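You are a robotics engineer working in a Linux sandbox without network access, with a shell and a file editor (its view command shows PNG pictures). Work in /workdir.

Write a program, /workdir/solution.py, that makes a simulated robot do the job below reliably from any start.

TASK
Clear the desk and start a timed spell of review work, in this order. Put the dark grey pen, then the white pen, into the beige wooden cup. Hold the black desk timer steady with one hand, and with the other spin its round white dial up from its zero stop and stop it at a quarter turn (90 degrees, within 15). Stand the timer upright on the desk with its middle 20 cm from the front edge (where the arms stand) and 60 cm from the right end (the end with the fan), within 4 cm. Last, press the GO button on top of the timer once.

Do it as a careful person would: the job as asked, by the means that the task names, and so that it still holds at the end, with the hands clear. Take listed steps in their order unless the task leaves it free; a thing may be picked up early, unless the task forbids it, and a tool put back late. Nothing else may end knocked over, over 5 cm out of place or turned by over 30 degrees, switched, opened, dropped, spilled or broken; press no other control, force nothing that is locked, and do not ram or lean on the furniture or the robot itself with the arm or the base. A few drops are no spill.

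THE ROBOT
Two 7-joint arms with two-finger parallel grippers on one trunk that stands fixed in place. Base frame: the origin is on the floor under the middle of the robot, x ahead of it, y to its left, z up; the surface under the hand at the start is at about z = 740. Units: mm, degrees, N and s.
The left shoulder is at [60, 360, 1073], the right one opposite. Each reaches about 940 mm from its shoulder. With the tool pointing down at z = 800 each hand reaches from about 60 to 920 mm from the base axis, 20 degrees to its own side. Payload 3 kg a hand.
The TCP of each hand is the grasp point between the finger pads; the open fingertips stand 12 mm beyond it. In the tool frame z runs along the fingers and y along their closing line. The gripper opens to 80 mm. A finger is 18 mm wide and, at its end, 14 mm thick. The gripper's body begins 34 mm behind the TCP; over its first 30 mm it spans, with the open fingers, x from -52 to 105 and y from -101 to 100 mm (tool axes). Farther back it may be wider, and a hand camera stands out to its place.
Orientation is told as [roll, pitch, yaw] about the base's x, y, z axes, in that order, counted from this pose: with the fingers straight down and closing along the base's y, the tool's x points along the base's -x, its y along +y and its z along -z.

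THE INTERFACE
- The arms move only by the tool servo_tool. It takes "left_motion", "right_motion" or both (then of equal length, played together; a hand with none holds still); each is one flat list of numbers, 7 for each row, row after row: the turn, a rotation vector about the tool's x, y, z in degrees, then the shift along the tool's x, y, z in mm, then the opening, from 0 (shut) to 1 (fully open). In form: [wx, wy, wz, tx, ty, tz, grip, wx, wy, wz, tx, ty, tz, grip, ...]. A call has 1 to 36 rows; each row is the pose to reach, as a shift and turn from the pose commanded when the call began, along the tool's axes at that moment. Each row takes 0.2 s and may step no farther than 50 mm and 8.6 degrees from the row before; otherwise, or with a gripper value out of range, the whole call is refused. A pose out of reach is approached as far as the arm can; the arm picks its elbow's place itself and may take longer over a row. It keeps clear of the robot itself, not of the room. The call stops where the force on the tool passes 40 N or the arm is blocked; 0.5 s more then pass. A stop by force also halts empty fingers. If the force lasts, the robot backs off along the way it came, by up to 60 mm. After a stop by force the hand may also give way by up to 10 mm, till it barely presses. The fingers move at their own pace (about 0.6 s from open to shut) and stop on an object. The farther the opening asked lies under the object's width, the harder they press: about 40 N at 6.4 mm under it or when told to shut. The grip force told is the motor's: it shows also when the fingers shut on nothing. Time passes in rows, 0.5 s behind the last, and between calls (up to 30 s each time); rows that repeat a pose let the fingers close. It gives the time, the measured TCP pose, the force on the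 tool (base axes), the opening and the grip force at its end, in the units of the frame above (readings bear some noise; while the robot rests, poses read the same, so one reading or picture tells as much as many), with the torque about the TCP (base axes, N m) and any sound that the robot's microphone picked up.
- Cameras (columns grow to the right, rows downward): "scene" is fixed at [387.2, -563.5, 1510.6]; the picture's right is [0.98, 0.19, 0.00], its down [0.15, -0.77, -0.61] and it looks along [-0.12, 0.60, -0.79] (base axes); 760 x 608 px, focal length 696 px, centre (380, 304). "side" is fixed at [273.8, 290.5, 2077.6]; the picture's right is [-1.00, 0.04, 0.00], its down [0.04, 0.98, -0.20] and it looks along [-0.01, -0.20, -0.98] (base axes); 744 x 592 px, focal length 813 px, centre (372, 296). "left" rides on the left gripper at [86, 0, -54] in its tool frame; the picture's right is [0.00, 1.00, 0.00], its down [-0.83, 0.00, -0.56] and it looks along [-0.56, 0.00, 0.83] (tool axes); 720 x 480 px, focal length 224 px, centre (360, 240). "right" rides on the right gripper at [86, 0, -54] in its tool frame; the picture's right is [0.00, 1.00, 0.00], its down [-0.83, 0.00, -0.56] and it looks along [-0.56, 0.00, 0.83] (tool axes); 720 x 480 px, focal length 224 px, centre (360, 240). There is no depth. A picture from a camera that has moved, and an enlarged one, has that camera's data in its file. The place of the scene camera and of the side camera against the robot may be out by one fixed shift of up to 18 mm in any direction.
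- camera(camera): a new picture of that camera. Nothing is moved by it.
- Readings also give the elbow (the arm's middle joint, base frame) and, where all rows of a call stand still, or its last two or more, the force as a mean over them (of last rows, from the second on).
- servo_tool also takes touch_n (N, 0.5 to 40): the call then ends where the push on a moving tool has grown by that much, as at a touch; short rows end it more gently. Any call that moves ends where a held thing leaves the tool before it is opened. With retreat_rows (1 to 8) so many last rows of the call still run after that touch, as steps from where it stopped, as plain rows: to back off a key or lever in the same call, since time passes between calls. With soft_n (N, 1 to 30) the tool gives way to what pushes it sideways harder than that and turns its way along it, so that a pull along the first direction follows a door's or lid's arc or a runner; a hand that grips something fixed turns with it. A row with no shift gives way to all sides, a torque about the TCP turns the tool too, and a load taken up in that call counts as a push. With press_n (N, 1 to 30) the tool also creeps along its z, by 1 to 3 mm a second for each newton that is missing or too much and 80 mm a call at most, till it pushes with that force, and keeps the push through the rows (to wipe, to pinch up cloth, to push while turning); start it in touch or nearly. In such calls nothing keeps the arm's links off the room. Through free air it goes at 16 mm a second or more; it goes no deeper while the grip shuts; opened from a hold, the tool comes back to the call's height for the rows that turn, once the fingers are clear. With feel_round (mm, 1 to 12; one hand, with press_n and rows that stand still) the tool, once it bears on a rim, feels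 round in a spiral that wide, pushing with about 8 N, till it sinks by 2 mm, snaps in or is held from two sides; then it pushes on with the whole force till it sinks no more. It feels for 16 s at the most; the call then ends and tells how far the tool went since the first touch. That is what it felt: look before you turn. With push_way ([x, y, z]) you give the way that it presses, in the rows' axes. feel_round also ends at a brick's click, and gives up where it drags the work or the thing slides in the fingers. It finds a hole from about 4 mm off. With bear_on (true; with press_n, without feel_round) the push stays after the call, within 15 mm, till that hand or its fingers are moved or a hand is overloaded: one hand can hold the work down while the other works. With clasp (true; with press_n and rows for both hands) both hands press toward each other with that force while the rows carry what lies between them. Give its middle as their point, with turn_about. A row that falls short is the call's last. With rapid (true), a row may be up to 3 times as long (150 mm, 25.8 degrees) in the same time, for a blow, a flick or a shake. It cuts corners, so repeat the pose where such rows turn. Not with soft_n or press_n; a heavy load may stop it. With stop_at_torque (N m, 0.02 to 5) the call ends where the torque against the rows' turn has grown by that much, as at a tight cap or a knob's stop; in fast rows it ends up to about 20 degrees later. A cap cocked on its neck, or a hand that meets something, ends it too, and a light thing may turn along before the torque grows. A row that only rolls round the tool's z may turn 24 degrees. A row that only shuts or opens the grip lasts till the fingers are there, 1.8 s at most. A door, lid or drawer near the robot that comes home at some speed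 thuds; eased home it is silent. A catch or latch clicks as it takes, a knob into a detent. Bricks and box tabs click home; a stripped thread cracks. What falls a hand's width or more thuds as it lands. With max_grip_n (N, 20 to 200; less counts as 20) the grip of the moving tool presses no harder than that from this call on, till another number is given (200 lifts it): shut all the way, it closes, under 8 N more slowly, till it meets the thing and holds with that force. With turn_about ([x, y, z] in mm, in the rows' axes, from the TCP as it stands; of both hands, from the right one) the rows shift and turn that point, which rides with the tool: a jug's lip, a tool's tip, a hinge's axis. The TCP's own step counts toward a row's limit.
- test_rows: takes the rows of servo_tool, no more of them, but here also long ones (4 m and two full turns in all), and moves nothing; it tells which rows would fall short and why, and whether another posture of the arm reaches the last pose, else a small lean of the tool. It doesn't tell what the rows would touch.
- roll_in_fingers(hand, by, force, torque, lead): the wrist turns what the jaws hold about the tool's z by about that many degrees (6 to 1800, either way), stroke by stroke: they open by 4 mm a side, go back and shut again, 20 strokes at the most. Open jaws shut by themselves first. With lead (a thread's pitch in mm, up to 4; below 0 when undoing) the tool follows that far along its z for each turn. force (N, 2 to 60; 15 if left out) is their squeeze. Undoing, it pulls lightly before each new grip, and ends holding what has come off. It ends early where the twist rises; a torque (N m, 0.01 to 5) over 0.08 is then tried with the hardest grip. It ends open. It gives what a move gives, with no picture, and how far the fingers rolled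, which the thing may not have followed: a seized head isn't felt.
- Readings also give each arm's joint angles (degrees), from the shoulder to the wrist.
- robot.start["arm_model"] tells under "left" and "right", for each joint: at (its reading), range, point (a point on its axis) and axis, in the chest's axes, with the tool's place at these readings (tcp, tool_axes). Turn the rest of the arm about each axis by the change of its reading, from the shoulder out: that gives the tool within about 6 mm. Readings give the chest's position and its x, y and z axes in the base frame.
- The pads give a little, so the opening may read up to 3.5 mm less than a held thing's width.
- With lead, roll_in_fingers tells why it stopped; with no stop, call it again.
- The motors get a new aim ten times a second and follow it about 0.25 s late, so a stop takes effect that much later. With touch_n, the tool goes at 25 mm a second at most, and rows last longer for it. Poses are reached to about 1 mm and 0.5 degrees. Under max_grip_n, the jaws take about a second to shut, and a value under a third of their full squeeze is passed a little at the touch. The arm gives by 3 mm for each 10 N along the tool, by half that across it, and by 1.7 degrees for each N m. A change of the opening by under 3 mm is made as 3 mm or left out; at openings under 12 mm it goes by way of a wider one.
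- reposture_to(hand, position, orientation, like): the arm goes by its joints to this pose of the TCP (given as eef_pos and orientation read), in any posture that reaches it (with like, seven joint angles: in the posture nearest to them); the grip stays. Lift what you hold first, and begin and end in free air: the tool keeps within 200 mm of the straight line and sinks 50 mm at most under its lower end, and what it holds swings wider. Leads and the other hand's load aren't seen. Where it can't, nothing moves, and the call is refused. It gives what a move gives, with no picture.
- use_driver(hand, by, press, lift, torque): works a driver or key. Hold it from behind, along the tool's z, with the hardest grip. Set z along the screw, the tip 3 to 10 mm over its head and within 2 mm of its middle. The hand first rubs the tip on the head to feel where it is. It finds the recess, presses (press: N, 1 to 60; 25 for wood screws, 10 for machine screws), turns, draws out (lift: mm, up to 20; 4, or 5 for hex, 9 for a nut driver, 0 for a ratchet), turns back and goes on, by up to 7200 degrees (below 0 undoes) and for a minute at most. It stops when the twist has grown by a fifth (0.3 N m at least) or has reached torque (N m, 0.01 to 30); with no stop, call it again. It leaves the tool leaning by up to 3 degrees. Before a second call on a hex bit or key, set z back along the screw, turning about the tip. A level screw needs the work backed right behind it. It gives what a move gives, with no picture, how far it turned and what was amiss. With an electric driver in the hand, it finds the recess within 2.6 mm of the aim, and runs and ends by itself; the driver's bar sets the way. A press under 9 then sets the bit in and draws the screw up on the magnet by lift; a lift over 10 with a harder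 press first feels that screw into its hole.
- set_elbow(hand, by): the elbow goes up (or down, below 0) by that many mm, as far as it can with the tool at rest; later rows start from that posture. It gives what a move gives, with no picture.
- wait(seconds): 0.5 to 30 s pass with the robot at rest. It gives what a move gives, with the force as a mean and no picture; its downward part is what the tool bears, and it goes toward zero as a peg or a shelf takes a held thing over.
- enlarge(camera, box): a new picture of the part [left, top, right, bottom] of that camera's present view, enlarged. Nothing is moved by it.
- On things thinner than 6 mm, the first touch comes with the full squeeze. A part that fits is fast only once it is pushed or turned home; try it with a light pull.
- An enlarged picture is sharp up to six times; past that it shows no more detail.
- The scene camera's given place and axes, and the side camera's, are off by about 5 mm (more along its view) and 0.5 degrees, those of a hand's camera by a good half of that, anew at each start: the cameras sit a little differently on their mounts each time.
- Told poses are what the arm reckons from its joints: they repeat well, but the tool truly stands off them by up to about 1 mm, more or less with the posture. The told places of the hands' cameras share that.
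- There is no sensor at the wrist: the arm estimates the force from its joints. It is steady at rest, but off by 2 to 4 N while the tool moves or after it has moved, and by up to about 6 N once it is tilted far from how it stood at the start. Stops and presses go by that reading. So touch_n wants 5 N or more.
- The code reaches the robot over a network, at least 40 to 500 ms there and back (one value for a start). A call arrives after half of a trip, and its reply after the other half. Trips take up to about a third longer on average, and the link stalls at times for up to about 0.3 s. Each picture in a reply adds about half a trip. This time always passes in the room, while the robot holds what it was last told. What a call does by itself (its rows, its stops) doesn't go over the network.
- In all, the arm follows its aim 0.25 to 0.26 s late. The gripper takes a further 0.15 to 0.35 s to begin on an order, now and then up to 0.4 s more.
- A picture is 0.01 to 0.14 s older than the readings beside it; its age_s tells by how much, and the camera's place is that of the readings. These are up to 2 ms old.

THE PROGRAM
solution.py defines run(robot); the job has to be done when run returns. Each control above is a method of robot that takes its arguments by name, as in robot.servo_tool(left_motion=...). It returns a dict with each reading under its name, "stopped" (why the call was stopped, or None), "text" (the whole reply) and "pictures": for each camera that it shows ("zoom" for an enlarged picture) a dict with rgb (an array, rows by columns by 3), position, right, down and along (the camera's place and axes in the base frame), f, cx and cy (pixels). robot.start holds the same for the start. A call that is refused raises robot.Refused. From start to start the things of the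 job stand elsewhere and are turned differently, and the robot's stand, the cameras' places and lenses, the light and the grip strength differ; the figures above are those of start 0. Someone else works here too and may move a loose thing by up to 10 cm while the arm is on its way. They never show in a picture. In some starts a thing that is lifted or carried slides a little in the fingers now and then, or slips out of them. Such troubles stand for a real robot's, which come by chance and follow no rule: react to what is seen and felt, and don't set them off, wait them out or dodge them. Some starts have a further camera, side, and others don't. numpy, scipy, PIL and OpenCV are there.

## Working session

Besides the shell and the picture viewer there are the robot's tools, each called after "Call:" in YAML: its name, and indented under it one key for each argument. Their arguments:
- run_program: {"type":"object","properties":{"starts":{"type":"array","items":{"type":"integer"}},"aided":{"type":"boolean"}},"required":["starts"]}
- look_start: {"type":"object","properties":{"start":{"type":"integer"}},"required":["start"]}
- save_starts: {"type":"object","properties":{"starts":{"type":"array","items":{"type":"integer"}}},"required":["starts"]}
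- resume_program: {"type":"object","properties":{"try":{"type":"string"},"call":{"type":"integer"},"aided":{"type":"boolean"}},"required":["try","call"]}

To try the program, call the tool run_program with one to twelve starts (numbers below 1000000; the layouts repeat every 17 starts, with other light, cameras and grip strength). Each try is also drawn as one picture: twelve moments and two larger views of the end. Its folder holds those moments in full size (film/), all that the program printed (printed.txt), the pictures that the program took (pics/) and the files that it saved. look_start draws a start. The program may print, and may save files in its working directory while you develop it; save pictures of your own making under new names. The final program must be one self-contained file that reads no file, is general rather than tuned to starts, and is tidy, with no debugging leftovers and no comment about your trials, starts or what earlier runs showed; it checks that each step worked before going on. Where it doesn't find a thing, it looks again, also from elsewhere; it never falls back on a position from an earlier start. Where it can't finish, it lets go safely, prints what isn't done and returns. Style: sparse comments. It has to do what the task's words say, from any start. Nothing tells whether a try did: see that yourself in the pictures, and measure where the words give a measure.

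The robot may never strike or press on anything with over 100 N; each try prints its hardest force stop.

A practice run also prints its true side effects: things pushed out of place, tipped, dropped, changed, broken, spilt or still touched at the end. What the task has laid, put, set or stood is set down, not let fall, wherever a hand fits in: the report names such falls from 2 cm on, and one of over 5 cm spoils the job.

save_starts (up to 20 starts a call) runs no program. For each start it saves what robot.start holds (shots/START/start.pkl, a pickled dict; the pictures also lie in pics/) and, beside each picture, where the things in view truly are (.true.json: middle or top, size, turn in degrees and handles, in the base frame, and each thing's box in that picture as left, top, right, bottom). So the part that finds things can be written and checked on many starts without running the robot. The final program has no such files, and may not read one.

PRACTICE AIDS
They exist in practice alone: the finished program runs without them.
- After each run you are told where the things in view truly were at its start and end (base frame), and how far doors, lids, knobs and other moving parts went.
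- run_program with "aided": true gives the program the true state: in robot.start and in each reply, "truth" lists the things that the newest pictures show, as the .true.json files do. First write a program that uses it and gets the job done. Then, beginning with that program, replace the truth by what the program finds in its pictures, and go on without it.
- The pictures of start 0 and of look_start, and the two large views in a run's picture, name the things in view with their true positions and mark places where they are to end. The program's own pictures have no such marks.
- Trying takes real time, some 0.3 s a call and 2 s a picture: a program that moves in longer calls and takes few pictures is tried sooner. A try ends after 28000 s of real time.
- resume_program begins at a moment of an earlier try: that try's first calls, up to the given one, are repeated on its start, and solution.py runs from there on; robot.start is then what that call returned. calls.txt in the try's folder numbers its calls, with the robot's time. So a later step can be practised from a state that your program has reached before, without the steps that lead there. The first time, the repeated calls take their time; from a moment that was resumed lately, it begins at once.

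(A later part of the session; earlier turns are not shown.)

```bash
cd /workdir; cat dev/d_job.py
```

```text
# ---------------------------------------------------------------- the job

def pen_grip(pen, lying, toward, end, lean):
    """Tool pose that pinches a lying pen near one end, fingertips on the desk, with the other end about `toward`."""
    along = lying[:3, 0] * np.sign(lying[:3, 0] @ toward)
    s, c = np.sin(np.radians(lean)), np.cos(np.radians(lean))
    place = lying[:3, 3] - along * (pen.length / 2 - end)
    return pose([*place[:2], DESK + 12 * c + 9 * s + 0.6], frame(along * s - UP * c, along))


def held_ends(pen, grip):
    """The far and the near end of a held pen, in the tool's frame."""
    return pen_ends(pen, np.linalg.inv(grip))[::1 if grip[0, 3] > 0 else -1]


def bounds(ends):
    return np.column_stack([ends.min(0) - 5, ends.max(0) + 5])


def timer_grip(at, lean, camera_side):
    """Tool pose, in the timer's frame, that holds it from above and beside the dial."""
    return pose([at, 0, 60], frame([-np.sin(np.radians(lean)), 0, -np.cos(np.radians(lean))], [-camera_side, 0, 0]))


def knob_grip(roll, away=0, lean=0):
    """Tool pose, in the timer's frame, on the knob; rolls from 0 to 90 keep it off the holding hand."""
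    knob = pose([DIAL[0], KNOB_FRONT + 5, DIAL[2]], frame([0, 1, 0], [0, 0, -1]))
    return knob @ spin('y', lean) @ spin('z', roll + 5) @ shift(0, 0, -6 - away)


def button_touch(yaw, side):
    """Tool pose, in the timer's frame, with a corner of the shut fingers on the button, which is narrower than they."""
    return pose(BUTTON, frame(-UP, heading(yaw))) @ spin('y', 16) @ spin('x', 14 * side) @ shift(8, -12 * side, -12)


def camera_pose(place, target, yaw):
    """Tool pose that puts the hand's camera at this place, with the target in the free part of its picture."""
    return pose(place, frame(np.subtract(target, place), heading(yaw) + 0.01 * UP)) @ spin('y', 14) @ shift(-CAMERA)


def carry_path(A, B, height, long_way):
    """Poses of the timer from A to B, upright and at a height over the desk in between."""
    turn = wrap(bearing(B[:3, 0]) - bearing(A[:3, 0]))
    if long_way:
        turn -= np.copysign(360, turn)
    way = [standing(A[:2, 3] + part * (B[:2, 3] - A[:2, 3]), bearing(A[:3, 0]) + part * turn, height)
           for part in np.linspace(0, 1, 13)]
    return [A, between(A, way[0], 0.5), *way, between(way[-1], B, 0.5), B]


def open_spots(spots, near, obstacles, enough):
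    """The four of these spots that best keep off the obstacles without being far away."""
    def cost(spot):
        return np.linalg.norm(spot - near) / 5 - min(nearest(spot[None], obstacles), enough)
    return sorted(spots, key=cost)[:4]


def merit(room, ease):
    """Worth of a plan by its clearance and its ease; minus infinity where either is too small."""
    return min(room, 25) + min(ease, 25) if room >= 6 and ease >= 6 else -np.inf


class Job:
    def __init__(self, robot):
        self.robot = robot
        self.readings = dict(robot.start)
        self.arms = [Arm(robot, side, self.readings) for side in ('left', 'right')]
        self.desk = self.cup = self.timer = None
        self.clutter = np.zeros((0, 3))
        self.lying, self.in_cup = {}, {}
        self.dial_set = self.started = False
        self.tried, self.blocked_ways = Counter(), []
        self.setbacks = 0

    def other(self, arm):
        return self.arms[1 - self.arms.index(arm)]

    def park_pose(self, arm):
        return pose([340, 720 * arm.sign, DESK + 400], HAND_DOWN)

    def obstacles(self, *without):
        found = [self.clutter] + [segment(*pen_ends(pen, T)) for pen, T in self.lying.items() if pen not in without]
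        if self.timer is not None and 'timer' not in without:
            found.append(apply(self.timer, TIMER_SKIN))
        if self.cup is not None and 'cup' not in without:
            found.append(self.cup + CUP_SKIN)
            found += [self.cup + segment(*ends) for ends in self.in_cup.values()]
        return np.vstack(found)

    def body(self, arm):
        balls = arm.links(arm.joints)[0][:, None] + 68 * unit(box_skin([[-1, 1]] * 3, 1.5))
        return np.vstack([apply(arm.tool, hand_skin(arm.gap, 20)), *balls])

    def travel(self, arm, goal, posture=None, load=(), without=(), mm=40):
        """Swings the arm to a pose, over whatever stands in the way."""
        if posture is None:
            postures, ease = arm.chain.track([[goal]])
            if ease[0] < 0:
                raise Failed('that place is out of reach')
            posture = postures[0, 0]
        postures = np.linspace(arm.joints, posture, 25)
        path = arm.chain.forward(postures)[0]
        path[0], path[-1] = arm.tool, goal
        obstacles = np.vstack([self.obstacles(*without), self.body(self.other(arm))])
        rooms = [arm.room([T], [q], obstacles, arm.opening, load) for T, q in ((path[0], postures[0]), (goal, posture))]
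        for floor in DESK + np.arange(0, 420, 40):
            raised = np.array([shift(0, 0, max(0, floor - T[2, 3])) @ T for T in path])
            lifted = arm.chain.inverse(raised, postures, 6)[0]
            if arm.room(raised, lifted, obstacles, arm.opening, load) >= min(25, min(rooms) - 3):
                break
        else:
            raise Failed('there is no clear way')
        stopped = arm.follow([*raised, goal], mm=mm)
        if stopped not in (None, 'the arm fell short'):
            raise Failed(f'the {arm.side} arm was stopped: {stopped}')
        if stopped:
            self.reposture(arm, goal, posture)
        elif goal[2, 3] > DESK + 330 and np.linalg.norm(arm.elbow(arm.joints) - arm.elbow(posture)) > 200:
            with suppress(self.robot.Refused):
                self.reposture(arm, goal, posture)

    def reposture(self, arm, goal, posture):
        """Where the rows lead the arm into a dead end, it goes by its joints, high over the desk."""
        arm.rise(max(0, DESK + 330 - arm.tool[2, 3]))
        high = shift(0, 0, max(0, DESK + 330 - goal[2, 3])) @ goal
        angles = Rot.from_matrix(high[:3, :3] @ HAND_DOWN).as_euler('xyz', degrees=True)
        self.readings.update(self.robot.reposture_to(hand=arm.side, position=high[:3, 3].tolist(),
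                                                     orientation=angles.tolist(), like=posture.tolist()))
        arm.go(goal)

    def park(self, arm):
        if apart(arm.tool, self.park_pose(arm))[0] > 20:
            self.travel(arm, self.park_pose(arm), mm=48)

    def best_path(self, arms, paths, gap, without):
        """Of these short paths, the one that suits one of the arms best: the arm, the path and its first posture."""
        obstacles = self.obstacles(*without)
        best = (-np.inf,)
        for arm in arms:
            for path, q, ease in zip(paths, *arm.chain.track(paths)):
                if ease >= 6:
                    score = merit(arm.room(path, q, obstacles, gap), ease) - np.abs(q[0] - arm.joints).max() / 30
                    best = max(best, (score, arm, path, q[0]), key=first)
        if best[0] == -np.inf:
            raise Failed('no hand gets there')
        return best[1:]

    def visit(self, paths, gap, *without):
        arm, path, posture = self.best_path(self.arms, np.array(paths), gap, without)
        self.park(self.other(arm))
        arm.opening = gap
        self.travel(arm, path[0], posture)
        return arm, path

    # ------------------------------------------------------------ looking over the desk

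    def hide_things(self, view):
        view.hide(apply(self.timer, TIMER_SKIN), 4)
        for points in (CUP_SKIN, *[np.vstack(ends[:, None] + ring(12, 0, 6)) for ends in self.in_cup.values()]):
            view.hide(self.cup + points, 4)

    def find_pens(self, views, pens):
        """Takes a close look at each likely streak, till the pens are plainly seen."""
        best = {pen: (pen.least_score, None) for pen in pens}
        for T in streaks(views, self.desk) if pens else ():
            points = segment(*pen_ends(GREY_PEN, T))
            sights = [np.isfinite(view.sample('light', points)).mean() / np.linalg.norm(view.place - T[:3, 3])
                      for view in views]
            view = self.arms[np.argmax(sights)].look_closely(T[:3, 3], 110)
            self.hide_things(view)
            best = {pen: max(best[pen], fit_lying_pen(view, pen, T, [0, 0, 9, 30, 14, 0]), key=first) for pen in pens}
            if all(best[pen][0] > pen.least_score + 0.12 for pen in pens):
                break
        return {pen: T for pen, (_, T) in best.items() if T is not None}

    def look_over_desk(self):
        places = dict(zip(self.arms, LOOKOUTS[self.setbacks % len(LOOKOUTS)]))
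        for arm in sorted(self.arms, key=lambda arm: arm.sign * arm.tool[1, 3]):
            if arm.load is None:
                arm.opening = 80
            self.travel(arm, pose(places[arm], HAND_DOWN), mm=48)
        views = [arm.look() for arm in self.arms]
        self.desk = self.desk or find_desk(views)
        if self.desk is None:
            raise Failed("the desk's edges are not seen")
        return views

    def survey(self):
        """Finds the timer, the cup, the pens on the desk and what else stands about."""
        views = self.look_over_desk()
        (timer_seen, timer), (cup_seen, cup) = find_timer(views, self.desk), find_cup(views, self.desk)
        if timer_seen < 0.35 or cup_seen < 0.32:
            raise Failed('the timer or the cup is not seen')
        self.timer, self.cup = timer, cup
        for view in views:
            self.hide_things(view)
        if not any(arm.load for arm in self.arms):
            self.lying = self.find_pens(views, [pen for pen in PENS if pen not in self.in_cup])
            for view in views:
                for pen, T in self.lying.items():
                    view.hide(pen_ends(pen, T), 6)
            self.clutter = find_clutter(views, self.desk)

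    # ------------------------------------------------------------ pens

    def pen_grips(self, pen, ends, leans):
        """Free grips on the lying pen, best first: score, arm, the grip's figures and the posture above it."""
        lying = self.lying[pen]
        obstacles = self.obstacles(pen)
        options = [(way * lying[:3, 0], end, lean) for way in (1, -1) for end in ends for lean in leans]
        paths = np.array([[shift(0, 0, z) @ pen_grip(pen, lying, *option) for z in (70, 35, 0)] for option in options])
        plans = []
        for arm in self.arms:
            for (toward, end, lean), path, q, ease in zip(options, paths, *arm.chain.track(paths)):
                if ease >= 6:
                    score = merit(arm.room(path, q, obstacles, 28), ease) - abs(lean - 30) / 3 - end / 3
                    score += arm.sign * (lying[1, 3] + self.cup[1]) / 50 - 12 * self.tried[pen, arm.side, toward[0] > 0]
                    plans.append((score, arm, (toward, end, lean), q[0]))
        return sorted((plan for plan in plans if plan[0] > -np.inf), key=first, reverse=True)

    def plan_pen(self, pen):
        """Best grip from which the pen can go into the cup, or None."""
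        lying = self.lying[pen]
        best = (-np.inf,)
        for score, arm, option, q in self.pen_grips(pen, (24, 32), (40, 30, 18, 5)):
            if score + 60 > best[0]:
                grip = np.linalg.inv(lying) @ pen_grip(pen, lying, *option)
                score += min(60, self.plan_insertion(arm, held_ends(pen, grip))[0])
                if score > best[0]:
                    best = score, arm, option, q
        return best[1:] or None

    def plan_insertion(self, arm, ends):
        """Best way into the cup for a pen whose low and top end lie so in the hand: score, path and first posture."""
        axis = unit(ends[0] - ends[1])
        lowest = np.clip(CUP_HEIGHT + 27 - ends[0] @ axis, CUP_FLOOR + 4, CUP_FLOOR + 16)
        others = np.vstack([np.zeros((0, 3)), *[segment(*other, 3) for other in self.in_cup.values()]])
        offsets = np.vstack([np.zeros(3), ring(11, 0, 8)])
        slacks, paths = [], []
        for azimuth in range(0, 360, 20):
            for tilt in (8, 16):
                down = -heading(azimuth) * np.sin(np.radians(tilt)) - UP * np.cos(np.radians(tilt))
                turn = frame(down, heading(azimuth)) @ frame(axis, UP).T
                heights = np.linspace(155, lowest, 37)
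                ways = offsets[:, None] + 65 * UP + np.outer(heights - 65, down / down[2])
                rooms = [min(CUP_INNER - 5 - np.linalg.norm(way[heights < CUP_HEIGHT, :2], axis=1).max(),
                             nearest(way, others) - 9) for way in ways]
                slacks.append(min(max(rooms), 12))
                tips = ways[np.argmax(rooms), [0, 13, 24, 36]]
                paths.append([pose(self.cup + tip - turn @ ends[0], turn) for tip in tips])
        obstacles = np.vstack([self.obstacles('cup'), self.cup + others])
        bonuses = 1.6 * np.array(slacks)
        for way in self.blocked_ways:
            bonuses -= 12 * (np.array(paths)[:, 0, :3, 2] @ way > 0.9)
        if not self.in_cup:
            # The pen will lean away from the hand, so either hand should be able to come the same way next.
            bonuses += np.minimum(self.other(arm).chain.track(np.array(paths)[:, -1:])[1] - 25, 0) / 2
        best = -np.inf, None, None
        for bonus, path, q, ease in zip(bonuses, paths, *arm.chain.track(paths)):
            if merit(25, ease) + bonus > best[0]:
                room = min(arm.room(path, q, obstacles, 26), 2 * arm.room(path[-1:], q[-1:], self.cup + CUP_SKIN, 26))
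                if merit(room, ease) + bonus > best[0]:
                    best = merit(room, ease) + bonus, path, q[0]
        return best

    def check_pen(self, arm, pen, reach):
        score, lying = fit_lying_pen(arm.look(), pen, self.lying[pen], reach)
        if score < 0.8 * pen.least_score or np.linalg.norm(lying[:3, 3] - self.lying[pen][:3, 3]) > 1.3 * reach[3]:
            raise Failed(f'the {pen.name} is not where it was')
        self.lying[pen] = lying

    def take_pen(self, pen, arm, option, posture):
        self.tried[pen, arm.side, option[0][0] > 0] += 1
        self.park(self.other(arm))
        arm.opening = 28
        self.travel(arm, shift(0, 0, 70) @ pen_grip(pen, self.lying[pen], *option), posture)
        self.check_pen(arm, pen, [0, 0, 7, 18, 10, 0])
        arm.go(shift(0, 0, 25) @ pen_grip(pen, self.lying[pen], *option))
        self.check_pen(arm, pen, [0, 0, 4, 10, 4, 0])
        goal = pen_grip(pen, self.lying[pen], *option)
        arm.follow([shift(0, 0, 15) @ goal, shift(0, 0, 5) @ goal], mm=5, touch_n=7)
        if arm.tool[2, 3] < goal[2, 3] + 7:
            arm.follow([shift(0, 0, -2.5) @ goal], mm=0.6, touch_n=5)
        if arm.tool[2, 3] > goal[2, 3] + 4:
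            raise Failed('the hand met something above the pen')
        arm.rise(0.7)
        arm.grip(0)
        if not arm.holds(pen.width - 1):
            raise Failed('the fingers missed the pen')
        meant = np.linalg.inv(self.lying[pen]) @ arm.tool
        score, grip = fit_held_pen(arm.look(), pen, meant, lifted=False)
< truncated lines 292-379 >
...e:
                raise Failed('the cup is not where it was')
            best = max(best, fit_pen_in_cup(view, pen, cup), key=first)
            if best[0] > 0.25:
                break
        if best[1] is None:
            raise Failed(f'the {pen.name} is not in the cup')
        self.in_cup[pen] = best[1]

    def put_in_cup(self, pen):
        """Tells whether the pen is in the cup now."""
        self.survey()
        self.blocked_ways = []
        if pen in self.lying:
            plan = self.plan_pen(pen)
            if plan is None:
                self.free_pen(pen)
                return False
            self.take_pen(pen, *plan)
            arm = plan[0]
            if not any(self.insert_pen(arm) for _ in range(5)):
                raise Failed('the pen does not go in')
            arm.grip(26)
            arm.load = None
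            arm.go(arm.tool @ shift(0, 0, -45), mm=15)
            arm.rise(90)
        self.look_into_cup(pen)
        return True

    # ------------------------------------------------------------ timer

    def plan_stations(self, turner, obstacles):
        """Poses of the timer, tipped back just over the desk, at which this hand can turn the dial; best first."""
        goal = self.desk.goal
        stations = [standing(goal + [x, y, 0], 90 + turner.sign * (90 + swing), 26) @ spin('x', -40)
                    for x in (-100, -50, 0) for y in range(-200, 301, 100) for swing in range(-40, 61, 20)
                    if np.hypot(x, y) > 80]
        grips = [knob_grip(roll, 70) for roll in (90, 45, 0)] + [knob_grip(roll) for roll in (0, 22, 45, 68, 90)]
        paths = np.array([[station @ grip for grip in grips] for station in stations])
        postures, eases = turner.chain.track(paths)
        plans = []
        for station, path, q, ease in zip(stations, paths, postures, eases):
            if ease >= 10:
                detour = np.linalg.norm(station[:2, 3] - goal[:2])
                score = merit(turner.room(path, q, obstacles, 40), ease) - detour / 40
                if score > -np.inf:
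                    plans.append((score, station, q[0]))
        return sorted(plans, key=lambda plan: -plan[0])

    def plan_carry(self, arm, grip, start, ends, obstacles, posture=None):
        """Best way to carry the timer to one of these poses: score, the timer's path and the postures."""
        options = list(product(range(len(ends)), (20, 170), (False, True)))
        routes = [carry_path(start, ends[end], height, long_way) for end, height, long_way in options]
        postures, eases = arm.chain.track(np.array(routes) @ grip, posture)
        best = -np.inf, None, None, None
        for (end, height, long_way), route, q, ease in zip(options, routes, postures, eases):
            cost = height / 6 + 4 * long_way + end / 4
            if merit(25, ease) - cost > best[0]:
                rooms = [box_distance(TIMER_BOXES, apply(np.linalg.inv(T), obstacles)) for T in route]
                room = min(min(rooms[3:]) + 5, rooms[0] + 15, arm.room(np.array(route) @ grip, q, obstacles, 60))
                if merit(room, ease) - cost > best[0]:
                    best = merit(room, ease) - cost, end, route, q
        return best

    def rest_poses(self, yaw):
        return [standing(self.desk.goal + by, yaw + turn)
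                for by in (np.zeros(3), *ring(18, 0, 4)) for turn in (0, 30, -30, 70, -70)]

    def plan_timer(self):
        obstacles = self.obstacles('timer')
        best = (-np.inf,)
        for holder in self.arms:
            stations = self.plan_stations(self.other(holder), obstacles)[:24]
            if not stations:
                continue
            ends = [station for _, station, _ in stations]
            for (at, lean), camera_side in product([(35, 20), (41, 0)], (1, -1)):
                grip = timer_grip(at, lean, camera_side)
                path = [shift(0, 0, z) @ self.timer @ grip for z in (90, 45, 0)]
                postures, ease = holder.chain.track([path])
                score = merit(holder.room(path, postures[0], obstacles, 76), ease[0]) + lean / 5 + 2 * camera_side
                if score == -np.inf:
                    continue
                there, k, route, q = self.plan_carry(holder, grip, self.timer, ends, obstacles, postures[0, -1])
                if route is None:
                    continue
                rests = self.rest_poses(bearing(route[-1][:3, 0]))[:5]
                back = self.plan_carry(holder, grip, route[-1], rests, obstacles, q[-1])[0]
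                score += there + stations[k][0] + max(0, back)
                if score > best[0]:
                    best = score, holder, grip, postures[0, 0], stations[k][1:]
        return best[1:] or None

    def check_timer(self, arm):
        score, timer = fit_timer([arm.look()], self.timer, [0, 0, 9, 15, 15, 0], pivot=pose(turn=self.timer[:3, :3].T))
        if score < 0.28 or apart(timer, self.timer)[0] > 13:
            raise Failed('the timer is not where it was')
        self.timer = timer

    def timer_shifted(self, arm):
        """Sees anew how the timer sits in the hand."""
        if not arm.holds(TIMER_SIZE[1]):
            raise Slipped('the timer is no longer in the fingers')
        was = arm.load[1]
        score, grip = fit_held_timer(arm.look(), was)
        distance, angle = apart(was, grip)
        shifted = score > 0.4 and (distance > 6 or angle > 4)
        arm.load = 'timer', grip if shifted else was
        self.timer = arm.tool @ np.linalg.inv(arm.load[1])
        return shifted

    def carry(self, arm, ends):
        """Takes the held timer to the best of these poses, or to above it if it is on the desk."""
        grip = arm.load[1]
        start = arm.tool @ np.linalg.inv(grip)
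        for posture in (arm.joints, None):
            route = self.plan_carry(arm, grip, start, ends, self.obstacles('timer'), posture)[2]
            if route is not None:
                break
        else:
            raise Failed('there is no way to carry the timer')
        end = shift(0, 0, max(0, DESK + 20 - route[-1][2, 3])) @ route[-1]
        arm.go(*[T @ grip for T in (*route[1:-2], end)], mm=20, degrees=5)
        for _ in range(3):
            if not self.timer_shifted(arm):
                break
            arm.go(end @ arm.load[1], mm=10, degrees=3)

    def take_timer(self, arm, grip, posture):
        self.park(self.other(arm))
        arm.opening = 76
        self.travel(arm, shift(0, 0, 90) @ self.timer @ grip, posture)
        self.check_timer(arm)
        arm.go(shift(0, 0, 42) @ self.timer @ grip, mm=20)
        self.check_timer(arm)
        arm.go(shift(0, 0, 38) @ self.timer @ grip, self.timer @ grip, mm=5, touch_n=5)
        self.check_timer(arm)
        if apart(arm.tool, self.timer @ grip)[0] > 7:
            raise Failed('the timer is not between the fingers as it should be')
        arm.grip(TIMER_SIZE[1] - 6)
        if not arm.holds(TIMER_SIZE[1]):
            raise Failed('the fingers missed the timer')
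        arm.load = 'timer', grip
        self.timer_shifted(arm)

    def set_down_timer(self, arm):
        for _ in range(3):
            if self.timer[2, 2] < 0.99:
                upright = standing(self.timer[:3, 3], bearing(self.timer[:3, 0]), 20)
                arm.follow([upright @ arm.load[1]], mm=10, degrees=4)
                self.timer_shifted(arm)
            arm.follow([shift(0, 0, DESK - 6 - self.timer[2, 3]) @ arm.tool], mm=4, touch_n=6)
            self.timer_shifted(arm)
            if apply(self.timer, TIMER_SKIN)[:, 2].min() < DESK + 4:
                break
        arm.grip(76)
        arm.load = None
        arm.rise(90)

    def move_timer_from(self, place):
        plan = self.plan_timer()
        if plan is None or np.linalg.norm(self.timer[:3, 3] - place) > 220:
            raise Failed('the pen cannot be taken where it lies')
        obstacles = np.vstack([self.obstacles('timer'), place])
        spots = [self.desk.goal + [-50, y, 0] for y in range(-300, 401, 50)]
        spots = open_spots(spots, self.timer[:3, 3], obstacles, 230)
        self.take_timer(*plan[:3])
        yaw = bearing(self.timer[:3, 0])
        self.carry(plan[0], [standing(spot, yaw + turn) for spot in spots for turn in (0, 45, -45)])
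        self.set_down_timer(plan[0])

    def read_dial(self, views, reach):
        """The timer's pose as the dial's disc shows it, and the dial's angle."""
        score, timer = fit_dial(views, self.timer, reach)
        angle = dial_angle(views, timer)
        if score < 0.35 or angle is None:
            raise Failed('the dial is not seen')
        return timer, angle

    def grip_knob(self, arm, tool):
        arm.go(tool @ shift(0, 0, -70), tool @ shift(0, 0, -30))
        arm.go(tool, mm=5, touch_n=6)
        arm.grip(2 * KNOB_RADIUS - 4)
        if not arm.holds(2 * KNOB_RADIUS):
            raise Failed('the fingers missed the knob')

    def right_timer(self):
        """A timer that has fallen on its back is tipped up by its knob, over its lower back edge."""
        if self.timer[2, 1] > -0.98:
            raise Failed('the timer lies so that it cannot be taken')
        edge = shift(0, TIMER_SIZE[1] / 2 - TIMER_ROUNDING, TIMER_ROUNDING)
        tips = np.array([edge @ spin('x', angle) @ np.linalg.inv(edge) for angle in range(0, 81, 16)])
        arm, path = self.visit([[self.timer @ knob_grip(roll, 70, lean), *self.timer @ tips @ knob_grip(roll, 0, lean)]
                                for roll in (-25, -5, 15, 155, 175, 195) for lean in (15, 28, 40)], 40, 'timer')
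        grip = np.linalg.inv(self.timer) @ path[1]
        self.check_timer(arm)
        timer = self.read_dial([arm.look_closely(apply(self.timer, DIAL), 60)], [6, 0, 6])[0]
        self.grip_knob(arm, timer @ grip)
        arm.go(*timer @ tips @ grip, mm=8, degrees=4)
        arm.grip(40)
        arm.go(arm.tool @ shift(0, 0, -70), mm=20)
        arm.rise(100)

    def turn_dial(self, holder, turner, posture):
        turner.opening = 40
        self.travel(turner, self.timer @ knob_grip(90, 130), posture)
        for _ in range(4):
            self.timer_shifted(holder)
            views = []
            for roll in (90, 0):
                turner.go(self.timer @ knob_grip(roll, 70))
                views.append(turner.look_closely(apply(self.timer, DIAL), 60))
            timer, angle = self.read_dial(views, [10, 10, 10])
            if abs(angle - DIAL_GOAL) < 6:
                break
            turn = np.clip(DIAL_GOAL - angle, -90, 92)
            self.grip_knob(turner, timer @ knob_grip(max(0, -turn)))
            turner.go(turner.tool @ spin('z', turn), degrees=4)
            turner.grip(40)
            turner.go(turner.tool @ shift(0, 0, -70), mm=20)
        else:
            raise Failed('the dial does not come to its mark')
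        self.dial_set = True
        turner.go(turner.tool @ shift(0, 0, -60))
        self.park(turner)

    def set_timer(self):
        plan = self.plan_timer()
        if plan is None:
            raise Failed('the timer cannot be taken where it stands')
        holder, grip, posture, (station, turner_posture) = plan
        self.take_timer(holder, grip, posture)
        if not self.dial_set:
            self.carry(holder, [station])
            if apart(grip, holder.load[1])[0] < 8:
                self.turn_dial(holder, self.other(holder), turner_posture)
        self.carry(holder, self.rest_poses(bearing(station[:3, 0])))
        self.set_down_timer(holder)

    def look_at_dial(self):
        poses = [[self.timer @ camera_pose(DIAL + [0, -110, 120], DIAL, yaw)] for yaw in range(0, 360, 45)]
        arm, _ = self.visit(poses, 80)
        self.check_timer(arm)
        angle = self.read_dial([arm.look_closely(apply(self.timer, DIAL), 60)], [8, 0, 8])[1]
        self.dial_set = abs(angle - DIAL_GOAL) < 10

    def press_go(self):
        arm, path = self.visit([[shift(0, 0, z) @ self.timer @ button_touch(yaw, side) for z in (60, 0)]
                                for yaw in range(0, 360, 30) for side in (1, -1)], 0, 'timer')
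        touch = np.linalg.inv(self.timer) @ path[-1]
        self.check_timer(arm)
        arm.go(shift(0, 0, 14) @ self.timer @ touch, mm=20)
        self.check_timer(arm)
        self.readings.pop('heard', None)
        arm.follow([shift(0, 0, z) @ self.timer @ touch for z in (10, -9)], mm=1.2, touch_n=10)
        self.started = 'click' in str(self.readings.get('heard'))
        arm.rise(100)

    def in_place(self):
        return self.timer[2, 2] > 0.98 and np.linalg.norm((self.timer[:3, 3] - self.desk.goal)[:2]) < 27

    def tend_timer(self):
        """Does what the timer needs next; tells whether nothing was left to do."""
        self.survey()
        if self.timer[2, 2] < 0.98:
            self.right_timer()
        elif not (self.dial_set and self.in_place()):
            self.set_timer()
        elif not self.started:
            self.look_at_dial()
            if self.dial_set:
                self.press_go()
        else:
            return True
        return False

    # ------------------------------------------------------------ setbacks

    def put_down(self, arm):
        if arm.load[0] == 'timer':
            self.timer_shifted(arm)
            self.set_down_timer(arm)
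        else:
            self.lay_pen_down(arm)

    def let_go(self):
        """Draws the free hand back, puts down what is held, and lifts both hands clear."""
        for arm in sorted(self.arms, key=lambda arm: arm.load is not None):
            if arm.load:
                with suppress(Failed, self.robot.Refused):
                    self.put_down(arm)
            arm.load = None
            with suppress(Failed, self.robot.Refused):
                arm.grip(max(arm.opening, min(80, arm.gap + 20)))
                if arm.tool[2, 2] > -0.85:
                    arm.follow([arm.tool @ shift(0, 0, -70)], mm=20)
                arm.rise(max(0, DESK + 220 - arm.tool[2, 3]))

    def attempt(self, tries, step, *arguments):
        for _ in range(tries):
            try:
                if step(*arguments):
                    return True
            except (Failed, self.robot.Refused) as trouble:
                print(f'Setback: {trouble}.')
                self.setbacks += 1
                self.let_go()
        return False

    def undone(self):
        checks = {f'the {pen.name} into the cup': pen in self.in_cup for pen in PENS}
        checks['the dial to a quarter turn'] = self.dial_set
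        checks['the timer to its place'] = self.timer is not None and self.in_place()
        checks['the press on GO'] = self.started
        return [name for name, done in checks.items() if not done]


def run(robot):
    job = Job(robot)
    if all(job.attempt(10, job.put_in_cup, pen) for pen in PENS):
        job.attempt(10, job.tend_timer)
    print('Not done: ' + ', '.join(job.undone()) + '.' if job.undone() else 'Done.')
```

```bash
cd /workdir; sed -n 286,384p dev/d_job.py; cat dev/v38.py; cat dev/vt.py; cat dev/z_log.py; cat dev/rv.sh; cat dev/final.sh
```

```text
        arm.rise(0.7)
        arm.grip(0)
        if not arm.holds(pen.width - 1):
            raise Failed('the fingers missed the pen')
        meant = np.linalg.inv(self.lying[pen]) @ arm.tool
        score, grip = fit_held_pen(arm.look(), pen, meant, lifted=False)
        if score < 0.15 or abs(grip[0, 3] - meant[0, 3]) > 12:
            raise Failed('the pen was caught in the wrong place')
        arm.load = pen, grip
        del self.lying[pen]
        arm.go(shift(0, 0, 100) @ arm.tool, mm=25)

    def pen_shifted(self, arm):
        """Sees anew how the pen sits in the hand."""
        pen, was = arm.load
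        if not arm.holds(pen.width - 1):
            raise Slipped('the pen is no longer in the fingers')
        score, grip = fit_held_pen(arm.look(), pen, was, lifted=True)
        if score > 0.15:
            arm.load = pen, grip
        return np.linalg.norm(held_ends(*arm.load)[0] - held_ends(pen, was)[0]) > 5

    def cup_in(self, view):
        """The cup's place as this view shows it, or None if it is not where it was."""
        score, cup = fit_cup([view], self.cup, 12)
        return cup if score > 0.15 and np.linalg.norm(cup - self.cup) < 12 else None

    def insert_pen(self, arm):
        """One try at lowering the held pen to the cup's floor; tells whether it stands there."""
        self.pen_shifted(arm)
        ends = held_ends(*arm.load)
        _, path, posture = self.plan_insertion(arm, ends)
        if path is None:
            raise Failed('there is no way into the cup')
        self.park(self.other(arm))
        self.travel(arm, path[0], posture, bounds(ends), mm=30)
        if self.pen_shifted(arm):
            return False
        path = shift(path[0][:3, :3] @ (ends[0] - held_ends(*arm.load)[0])) @ np.array(path)
        for goal, leeway in zip(path[1:], (4, 4, 12)):
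            arm.follow([goal], mm=5, touch_n=5)
            if apart(arm.tool, goal)[0] > leeway or self.cup_in(arm.look()) is None:
                break
        else:
            return True
        self.blocked_ways.append(arm.tool[:3, 2])
        arm.go(path[0], mm=20)
        self.survey()
        return False

    def lay_pen_down(self, arm):
        """Lays the held pen in the open."""
        self.pen_shifted(arm)
        pen, grip = arm.load
        spots = [self.desk.goal + [x, y, 0] for x in (-100, -50) for y in range(-300, 401, 50)]
        tools = [standing(spot, yaw, pen.width / 2) @ grip
                 for spot in open_spots(spots, arm.tool[:3, 3], self.obstacles(), 200) for yaw in range(0, 360, 30)]
        sunk = max(0, DESK - apply(tools[0], hand_skin(arm.gap))[:, 2].min())
        paths = np.array([[shift(0, 0, sunk + z) @ T for z in (60, 8, -2)] for T in tools])
        _, path, posture = self.best_path([arm], paths, 28, ())
        self.park(self.other(arm))
        self.travel(arm, path[0], posture, bounds(held_ends(pen, grip)), mm=30)
        arm.go(path[1], mm=15)
        arm.follow([path[2]], mm=0.6, touch_n=5)
        arm.grip(28)
        arm.load = None
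        arm.rise(80)

    def free_pen(self, pen):
        """A pen that can't be taken by an end is laid elsewhere first, or the timer is moved from beside it."""
        grips = self.pen_grips(pen, (18, 30, 45, 60), (50, 35, 20, 0))
        if grips:
            self.take_pen(pen, *grips[0][1:])
            self.lay_pen_down(grips[0][1])
        else:
            self.move_timer_from(self.lying[pen][:3, 3])

    def view_of_cup(self, pen, aside):
        target = self.cup + CUP_HEIGHT * UP
        poses = [[camera_pose(target + 185 * UP + aside * heading(yaw), target, yaw)] for yaw in range(0, 360, 45)]
        # Till it is seen, the pen counts as an upright obstacle.
        self.in_cup[pen] = np.outer([CUP_FLOOR, CUP_FLOOR + pen.length], UP)
        try:
            return self.visit(poses, 80)[0].look_closely(target, 80)
        finally:
            del self.in_cup[pen]

    def look_into_cup(self, pen):
        """Looks from above and, since a pen that points at the camera hardly shows, if need be from aside."""
        best = 0.08, None
        for aside in (0, 90):
            view = self.view_of_cup(pen, aside)
            cup = self.cup_in(view)
            if cup is None:
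                raise Failed('the cup is not where it was')
            best = max(best, fit_pen_in_cup(view, pen, cup), key=first)
            if best[0] > 0.25:
                break
        if best[1] is None:
r=Raw('031_start200',200); print(r.cal)
ims=[]
for names,z in ((('053','054'),'055'),(('078','079'),'080'),(('106','107'),'108'),(('130','131'),'132'),(('153','154'),'155')):
    views=[r.view(n,s,80) for n,s in zip(names,('left','right'))]
    desk=find_desk(views); T=streaks(views,desk)[0]; v=r.view(z,'left',80)
    s,P=fit_lying_pen(v,GREY_PEN,T,[0,0,9,30,14,0])
    s0,P0=max((fit([v],'tone',pen_outline(GREY_PEN),lambda st:np.tanh(-2*st),standing(T[:3,3],bearing(T[:3,0])+t,4),[0,0,9,30,14,0],count=15,widest=2) for t in (0,180)),key=first)
    print(z,T[:2,3],round(bearing(T[:3,0])),'%.2f'%s,P[:2,3],round(bearing(P[:3,0])),'%.2f'%mean_seen(v.sample('light',segment(*pen_ends(GREY_PEN,P)))),'%.2f'%s0,P0[:2,3])
    if z in('055','080'):
        im=rawpic(r.run,z)['rgb']; draw(v,im,pen_outline(GREY_PEN),P); ims.append(cv2.resize(im[180:320,200:540],None,fx=2,fy=2))
    if z=='080':
        for n,reach in (('090',[0,0,7,18,10,0]),('093',[0,0,4,10,4,0])):
            v=r.view(n,'right',28); s,P=fit_lying_pen(v,GREY_PEN,P,reach); print(n,'%.2f'%s,P[:2,3],round(bearing(P[:3,0])),v.tool[:3,3])
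            im=rawpic(r.run,n)['rgb']; draw(v,im,pen_outline(GREY_PEN),P); ims.append(cv2.resize(np.rot90(im[70:410,290:430]).copy(),None,fx=2,fy=2))
Image.fromarray(np.vstack([np.hstack(ims[:2]),np.hstack(ims[2:])])).save('/workdir/v/p200b.png')
# offline harness
import pickle, glob, sys, time, types, os
np.set_printoptions(precision=1, suppress=True, linewidth=170)
sys.path.insert(0, '/workdir'); from mont import mont
def load(p): return pickle.load(open(p, 'rb'))
RUNS = sorted(r for r in glob.glob('/workdir/runs/*') if glob.glob(r + '/p*_survey.pkl'))
def files(run, name): return sorted(glob.glob(f'{run}/p*_{name}.pkl'))
CAL = {}
def fake(d, run=None):
    white, err = CAL.get((run, d['side']), (np.median(d['rgb'][130:250, 250:470].reshape(-1, 3), axis=0), np.zeros(3)))
    return View(d, types.SimpleNamespace(tool=d['tool'], gap=d['gap'], white=white, camera_error=err))
def calibrate(run):
    for f in files(run, 'survey')[:2]:
        d = load(f); CAL.pop((run, d['side']), None)
        CAL[run, d['side']] = np.median(d['rgb'][130:250, 250:470].reshape(-1, 3), axis=0), camera_error(fake(d))
def true_timer(K):
    t = K['desk timer']; c = np.array(t['centre'])
    z = -unit(K['timer start button']['axis']); y = unit(K['timer dial']['axis'])
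    return pose(c - z * 41.7, frame(z, np.cross(y, z)))
def draw(view, im, outline, T, col=(255, 0, 0), k=1, o=(0, 0)):
    p, n = outline(apply(np.linalg.inv(T), view.place))
    for u in (view.project(apply(T, p)) + 0.5 - o) * k:
        if abs(u).max() < 5000: cv2.circle(im, (int(u[0]), int(u[1])), 1, col, -1)
def true_pen(K,pen):
    t=K['pen%d'%pen.length]; return np.array(t['centre']),heading(t['yaw']),t['foot_top_z'][1]<755
def pen_err(c,a,tc,ta): return np.array([(c-tc)@ta,(c-tc)@np.cross(UP,ta),(bearing(a)-bearing(ta)+90)%180-90])
def Q(run, n): 
    d = load(glob.glob(f'/workdir/runs/{run}/q{n:03d}_*.pkl')[0]); return d, qview(d)
def qview(d):
    return View(d, types.SimpleNamespace(tool=d['tool'], gap=d['gap'], white=d['white'] if d['white'] is not None else np.median(d['rgb'][130:250, 250:470], axis=(0, 1)), camera_error=d['error']))
import json
from PIL import Image
def rawpic(run, name):
    f = glob.glob(f'/workdir/runs/{run}/pics/{name}*.png')[0]; j = json.load(open(f[:-3] + 'json')); j['rgb'] = np.array(Image.open(f).convert('RGB')); return j
class Raw:
    def __init__(self, run, start):
        self.run = run; st = load(f'/workdir/shots/{start}/start.pkl'); self.mount = {}; self.cal = {}
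        for side in ('left', 'right'):
            arm = Arm(types.SimpleNamespace(start=st), side, st); p = st['pictures'][side]
            self.mount[side] = np.linalg.inv(pose(p['position'], np.column_stack([p['right'], p['down'], p['along']]))) @ arm.tool
            p = rawpic(run, '00[1-9]_' + side); white = np.median(p['rgb'][130:250, 250:470], axis=(0, 1))
            self.cal[side] = white, np.zeros(3); self.cal[side] = white, camera_error(self.view(p, side, 80))
    def view(self, p, side, gap):
        if isinstance(p, str): p = rawpic(self.run, p)
        p = {k: np.array(v) if isinstance(v, list) else v for k, v in p.items()}
        tool = pose(p['position'], np.column_stack([p['right'], p['down'], p['along']])) @ self.mount[side]
        return View(p, types.SimpleNamespace(tool=tool, gap=gap, white=self.cal[side][0], camera_error=self.cal[side][1]))
import pickle, time
np.set_printoptions(precision=1, suppress=True, linewidth=200)
KNOWN = {}; COUNT = [0]; JOB = []
LOG = open('log.txt', 'w')
def log(*a): print(JOB[0].readings['clock'] if JOB else '', *a, file=LOG, flush=True)
def true_timer():
    t = KNOWN['desk timer']; c = np.array(t['centre'])
    z = -unit(KNOWN['timer start button']['axis']); y = unit(KNOWN['timer dial']['axis'])
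    return pose(c - z * 41.7, frame(z, np.cross(y, z)))
def truth(f):
    try: return f()
    except KeyError: return ''
def terr(T): return truth(lambda: np.concatenate(difference(true_timer(), T)))
def perr(pen, T): return truth(lambda: np.r_[(T[:3, 3] - KNOWN['pen%d' % pen.length]['centre']) @ T[:3, :3], (bearing(T[:3, 0]) - KNOWN['pen%d' % pen.length]['yaw'] + 90) % 180 - 90])
def cerr(c): return truth(lambda: (c - KNOWN['wooden pen cup']['centre'])[:2])
class Spy:
    def __init__(self, robot): self.r = robot; self.start = robot.start; self.Refused = robot.Refused
    def __getattr__(self, name):
        def call(**k):
            o = getattr(self.r, name)(**k)
            if name in ('camera', 'enlarge'):
                for t in o.get('truth', []): KNOWN[t['name'] + (str(int(t['size'][0])) if t['name'] == 'pen' else '')] = t
                import sys
                fr = sys._getframe(2)
                while fr.f_code.co_name.startswith('<'): fr = fr.f_back
                arm = [a for a in JOB[0].arms if a.side == k['camera']][0]
                d = dict(o['pictures'][arm.side if name == 'camera' else 'zoom'])
                d.update(truth=dict(KNOWN), tool=arm.tool, gap=arm.gap, side=arm.side, joints=[a.joints for a in JOB[0].arms], tools=[a.tool for a in JOB[0].arms], clutter=JOB[0].clutter, load=None if arm.load is None else (str(arm.load[0]), arm.load[1]), timer=JOB[0].timer, cup=JOB[0].cup, white=arm.white, error=arm.camera_error)
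                COUNT[0] += 1; pickle.dump(d, open('q%03d_%s.pkl' % (COUNT[0], fr.f_code.co_name), 'wb'))
            elif o.get('stopped') and ('touch_n' not in k or 'changed by as' not in o['stopped']):
                log('STOP', name, o['stopped'][:70], k.get('touch_n'), [np.array(o[a + '_eef_pos']) for a in ('left', 'right') if a + '_motion' in k])
            if o.get('heard'): log('HEARD', o['heard'], k.get('touch_n'))
            return o
        return call
def watch(name, show):
    f = globals()[name]
    def g(*a, **k):
        r = f(*a, **k); s = show(r, *a, **k)
        if s is not None: log('q%d' % COUNT[0], name, *s)
        return r
    globals()[name] = g
import sys
def caller(): return sys._getframe(3).f_code.co_name
watch('camera_error', lambda r, *a: [r])
watch('find_desk', lambda r, *a: [r and (r.front, r.end)])
watch('find_timer', lambda r, *a: ['%.2f' % r[0], r[1][:3, 3], round(bearing(r[1][:3, 0])), 'up %.1f' % r[1][2, 2], terr(r[1])])
watch('find_cup', lambda r, *a: ['%.2f' % r[0], r[1][:2], cerr(r[1])])
watch('find_clutter', lambda r, *a: [len(r)])
watch('fit_lying_pen', lambda r, v, pen, *a: [pen.length, '%.2f' % r[0], r[1][:2, 3], round(bearing(r[1][:3, 0])), perr(pen, r[1]) if r[0] > 0.25 else ''])
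watch('fit_held_pen', lambda r, v, pen, was, lifted: ['%.2f' % r[0], held_ends(pen, r[1])[0] - held_ends(pen, was)[0], truth(lambda: np.linalg.inv(r[1])[:3, 3] - apply(np.linalg.inv(v.tool), KNOWN['pen%d' % pen.length]['centre']))])
watch('fit_cup', lambda r, v, was, reach: None if reach > 15 else ['%.2f' % r[0], (r[1] - was)[:2], cerr(r[1])])
watch('fit_timer', lambda r, v, was, reach, **k: None if k else ['%.2f' % r[0], np.array(apart(r[1], was)), terr(r[1])])
watch('fit_held_timer', lambda r, v, was: ['%.2f' % r[0], np.array(apart(r[1], was)), terr(v.tool @ np.linalg.inv(r[1]))])
watch('fit_dial', lambda r, v, was, reach: ['%.2f' % r[0], difference(was, r[1])[1], terr(r[1])])
watch('dial_angle', lambda r, *a: [r, truth(lambda: KNOWN['timer dial']['now'])])
watch('fit_pen_in_cup', lambda r, v, pen, cup: ['%.2f' % r[0], r[1].round().tolist()])
def trace(name):
    f = getattr(Job, name)
    def g(job, *a, **k):
        log('>', name, *[x.side if isinstance(x, Arm) else x.name if isinstance(x, Pen) else x[1:] if isinstance(x, tuple) else '' for x in a])
        try: return f(job, *a, **k)
        except (Failed, job.robot.Refused) as e:
            if not hasattr(e, 'told'): e.told = log('TROUBLE', name, e, [x.tool[:3, 3] for x in job.arms], [x.gap for x in job.arms], [x.joints.round() for x in job.arms])
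            raise
    setattr(Job, name, g)
for n in ('put_in_cup', 'take_pen', 'insert_pen', 'lay_pen_down', 'free_pen', 'look_into_cup', 'tend_timer', 'take_timer', 'carry', 'turn_dial', 'set_down_timer', 'look_at_dial', 'press_go', 'let_go', 'reposture', 'move_timer_from'): trace(n)
_init = Job.__init__
def init(job, robot): _init(job, Spy(robot)); JOB.append(job)
Job.__init__ = init

_follow = Arm.follow
def follow(arm, path, **k):
    r = _follow(arm, path, **k)
    fr = sys._getframe(1)
    if fr.f_code.co_name == 'go': fr = fr.f_back
    if r: log('SHORT', fr.f_code.co_name, arm.side, r[:48], 'touch', k.get('touch_n'), 'mm', k.get('mm'), 'left %.1f' % apart(arm.tool, path[-1])[0], np.array(arm.readings[arm.side + '_force']), arm.joints.round())
    other = JOB[0].other(arm)
    gap = nearest(JOB[0].body(arm), JOB[0].body(other))
    if gap < 60 and fr.f_code.co_name not in ('turn_dial',): log('NEAR', fr.f_code.co_name, round(gap))
    if arm.elbow(arm.joints)[2] < 1150: log('ELBOW', fr.f_code.co_name, arm.side, arm.elbow(arm.joints).round(), arm.joints.round())
    return r
Arm.follow = follow
#!/bin/sh
cd /workdir/dev; cat a_head.py b_arm.py c_vision.py d_job.py vt.py $1 > /tmp/rv_$$.py; shift; OMP_NUM_THREADS=1 OPENBLAS_NUM_THREADS=1 python3 /tmp/rv_$$.py "$@" 2>&1 | sed 's/array//g; s/np.float64//g; s/np.float32//g'
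#!/bin/sh
cd /workdir/dev; sh build.sh a_head.py b_arm.py c_vision.py d_job.py
python3 -c "s=open('../solution.py').read().rstrip()+'\n'; open('../solution.py','w').write(s)"; python3 names.py ../solution.py; wc -l ../solution.py
```

```bash
cd /workdir; ls runs | tail -30; cat sumlog.py; grep -n -i "stop\|force" runs/031_start207/printed.txt | head; grep -n -i "stopp" runs/031_start207/calls.txt | head; sed -n 1,12p runs/031_start207/calls.txt
```

```text
024_start114
024_start115
024_start116
025_start116
026_start0
027_start0
027_start5
028_start5
029_start12
029_start14
029_start3
029_start8
030_start12
030_start9
031_start200
031_start201
031_start202
031_start203
031_start204
031_start205
031_start206
031_start207
031_start208
031_start209
031_start210
031_start211
032_start200
032_start204
032_start207
034_start200
import sys,re,glob,numpy as np
S={}
for run in sys.argv[1:]:
    L=open(run+'/log.txt').read().replace('array','').splitlines()
    for k,l in enumerate(L):
        w=l.split()
        if len(w)<2: continue
        if w[1] in('TROUBLE','STOP','HEARD') or w[1]=='>' and w[2] in('reposture','free_pen','move_timer_from'):
            if w[1]=='TROUBLE' and 'slipped' not in l and 'no longer' not in l: print(run[5:],'   ',re.sub(' +',' ',L[k-1])[:110])
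            print(run[5:],re.sub(' +',' ',l)[:120]); continue
        if w[1][0]=='q' and re.match(r'-?\d\.\d\d$',w[3]): S.setdefault(w[2],[]).append((float(w[3]),run[5:],w[1]))
        if w[1][0]=='q' and w[2]=='fit_lying_pen': S.setdefault('pen'+w[3],[]).append((float(w[4]),run[5:],w[1]))
        if w[1][0]=='q' and w[2]=='dial_angle' and len(w)>4 and w[3]!='None': S.setdefault('dialerr',[]).append((-abs(round((float(w[3])-float(w[4])+180)%360-180,1)),run[5:],w[1]))
for k,v in S.items():
    v.sort()
    if k.startswith('pen'): print(k,[a for a,_,_ in v if 0.2<a<0.7])
    else: print(k,len(v),'med',v[len(v)//2][0],'low',' '.join('%s(%s %s)'%(a,b[9:],c) for a,b,c in v[:3]))
1 2.0 s servo_tool
2 3.9 s servo_tool
3 4.0 s camera
4 4.2 s camera
5 6.9 s enlarge
6 7.5 s enlarge
7 11.0 s servo_tool
8 14.7 s servo_tool
9 14.8 s camera
10 16.5 s servo_tool
11 16.6 s camera
12 18.6 s servo_tool
```

```bash
cd /workdir; ls runs/034_start200; cat runs/034_start200/printed.txt | head -30; cat runs/031_start207/printed.txt; cat runs/031_start200/printed.txt; grep -h "STOP\|SHORT take_pen" runs/0[23]*/log.txt | cut -c1-170 | grep -i "STOP" | head -20
```

```text
calls.txt
film
film.png
printed.txt
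solution.py
{'clock': 121.3, 'stopped': 'stopped in row 1 (right hand): the force on the tool passed its limit at 40 N (the readings are from after the stop); the commanded pose is now the measured one', 'right_eef_pos': [447.4, 225.9, 754.9], 'right_force': [0.1, 0.4, -0.7], 'right_finger_gap': 10.6, 'right_finger_force': 2.2, 'left_eef_pos': [339.0, 720.0, 1141.0], 'left_force': [1.6, 0.9, -0.1], 'left_finger_gap': 79.9}
Done.
Setback: the dark grey pen is not where it was.
Setback: it slipped out of the fingers.
Setback: the dark grey pen is not in the cup.
Setback: the fingers missed the pen.
Setback: the dark grey pen is not in the cup.
Setback: the dark grey pen is not in the cup.
Done.
36.2 STOP servo_tool stopped in row 5 (left hand): the held thing left the tool; the comman None [array([437.9, 338.1, 879.5])]
165.5 STOP servo_tool stopped in row 5 (right hand): the held thing left the tool; the comma None [array([ 530.8, -343.3,  817.9])]
23.8 STOP servo_tool stopped in row 7 (left hand): the held thing left the tool; the comman None [array([485.7, 304.8, 856. ])]
87.2 STOP servo_tool stopped in row 5 (right hand): the held thing left the tool; the comma None [array([470.5, -50. , 822.9])]
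117.3 STOP servo_tool stopped in row 6 (left hand): the held thing left the tool; the comman None [array([ 351.7, -123.3,  844.3])]
25.8 STOP servo_tool stopped in row 5 (left hand): the held thing left the tool; the comman None [array([405.8, 349.9, 822.8])]
60.7 STOP servo_tool stopped in row 7 (left hand): the held thing left the tool; the comman None [array([397.6, 430. , 849.3])]
26.6 STOP servo_tool stopped in row 8 (left hand): the held thing left the tool; the comman None [array([576. , 302.6, 883.2])]
100.8 STOP servo_tool stopped in row 8 (right hand): the force on the tool passed its limit  None [array([ 425.2, -117.2, 1036.8])]
29.3 SHORT take_pen left stopped in row 16 (left hand): the force on the  touch 5 mm 0.6 left 1.4 [0.1 0.3 0.6] [  5.  28.   1. 134.  82.  27.  36.]
107.3 SHORT take_pen left stopped in row 14 (left hand): the force on the  touch 5 mm 0.6 left 1.7 [-1.1  0.4  2.4] [ 19.  35.  35. 132. -75.  51. -24.]
21.6 SHORT take_pen left stopped in row 14 (left hand): the force on the  touch 5 mm 0.6 left 2.2 [ 2.5 -2.5  0.4] [ 26.  30.   0. 128.  -2.  52.  -1.]
80.2 SHORT take_pen right stopped in row 15 (right hand): the force on the touch 5 mm 0.6 left 2.2 [-2.8 -4.  -0.7] [  3.  18.  -9. 154.  41.  37.   6.]
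23.3 SHORT take_pen left stopped in row 15 (left hand): the force on the  touch 5 mm 0.6 left 2.2 [-1.  -0.2  2.8] [ 35.  23. -15. 146. -48.  31. -25.]
87.0 SHORT take_pen right stopped in row 14 (right hand): the force on the touch 5 mm 0.6 left 2.8 [ 1.7 -1.2  1.4] [ 16.  20.   5. 150. -54.  37. -14.]
269.5 SHORT take_pen left stopped in row 15 (left hand): the force on the  touch 5 mm 0.6 left 2.4 [-1.2  0.1  0.7] [ 11.  30.  14. 130.   7.  48.  18.]
23.4 SHORT take_pen left stopped in row 13 (left hand): the force on the  touch 5 mm 0.6 left 2.2 [-1.3  1.2  1.4] [  8.  28.  -7. 133.  11.  49.   1.]
112.6 SHORT take_pen left stopped in row 15 (left hand): the force on the  touch 5 mm 0.6 left 2.0 [ 0.9 -0.2  3.2] [ 18.  31.  26. 133. 109.   9.  26.]
96.0 SHORT take_pen right stopped in row 14 (right hand): the force on the touch 5 mm 0.6 left 2.2 [1.5 0.5 0.1] [  7.  20.  18. 152. -35.  29.   0.]
45.1 SHORT take_pen left stopped in row 15 (left hand): the force on the  touch 5 mm 0.6 left 2.4 [0.  0.4 2.4] [-12.  36.  -5. 117.   2.  58.  -4.]
```

```bash
cd /workdir; cat dev/ed.py; cat dev/build.sh; ls runs/*/q*_find_pens.pkl | wc -l; ls runs/*/q*_find_timer.pkl 2>/dev/null | wc -l; ls runs/032_start204 | head -70; df -h /workdir | tail -1
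```

```text
def sub(s, a, b):
    assert s.count(a) == 1, (s.count(a), a)
    return s.replace(a, b)
def cut(s, a, b, new):
    i = s.index(a); j = s.index(b, i) if b else len(s)
    return s[:i] + new + s[j:]
def rd(p): return open('/workdir/dev/' + p).read()
def wr(p, s): open('/workdir/dev/' + p, 'w').write(s)
#!/bin/sh
# build.sh part... -> ../solution.py
cd /workdir/dev; : > ../solution.py
for p in "$@"; do cat $p >> ../solution.py; printf '\n\n' >> ../solution.py; done
420
0
calls.txt
film
film.png
log.txt
pics
printed.txt
q001_look_over_desk.pkl
q002_look_over_desk.pkl
q003_find_pens.pkl
q004_find_pens.pkl
q005_find_pens.pkl
q006_check_pen.pkl
q007_check_pen.pkl
q008_take_pen.pkl
q009_pen_shifted.pkl
q010_look_over_desk.pkl
q011_look_over_desk.pkl
q012_find_pens.pkl
q013_find_pens.pkl
q014_find_pens.pkl
q015_check_pen.pkl
q016_check_pen.pkl
q017_take_pen.pkl
q018_pen_shifted.pkl
q019_pen_shifted.pkl
q020_pen_shifted.pkl
q021_pen_shifted.pkl
q022_insert_pen.pkl
q023_insert_pen.pkl
q024_insert_pen.pkl
q025_view_of_cup.pkl
q026_look_over_desk.pkl
q027_look_over_desk.pkl
q028_find_pens.pkl
q029_find_pens.pkl
q030_check_pen.pkl
q031_check_pen.pkl
q032_take_pen.pkl
q033_pen_shifted.pkl
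q034_pen_shifted.pkl
q035_insert_pen.pkl
q036_insert_pen.pkl
q037_insert_pen.pkl
q038_view_of_cup.pkl
q039_look_over_desk.pkl
q040_look_over_desk.pkl
q041_check_timer.pkl
q042_check_timer.pkl
q043_look_over_desk.pkl
q044_look_over_desk.pkl
q045_check_timer.pkl
q046_check_timer.pkl
q047_check_timer.pkl
q048_timer_shifted.pkl
q049_timer_shifted.pkl
q050_timer_shifted.pkl
q051_look_over_desk.pkl
q052_look_over_desk.pkl
q053_check_timer.pkl
q054_check_timer.pkl
q055_check_timer.pkl
q056_timer_shifted.pkl
q057_timer_shifted.pkl
q058_timer_shifted.pkl
q059_turn_dial.pkl
q060_turn_dial.pkl
q061_timer_shifted.pkl
q062_turn_dial.pkl
q063_turn_dial.pkl
q064_timer_shifted.pkl
/dev/vda        252G  8.3G   73G  11% /
```

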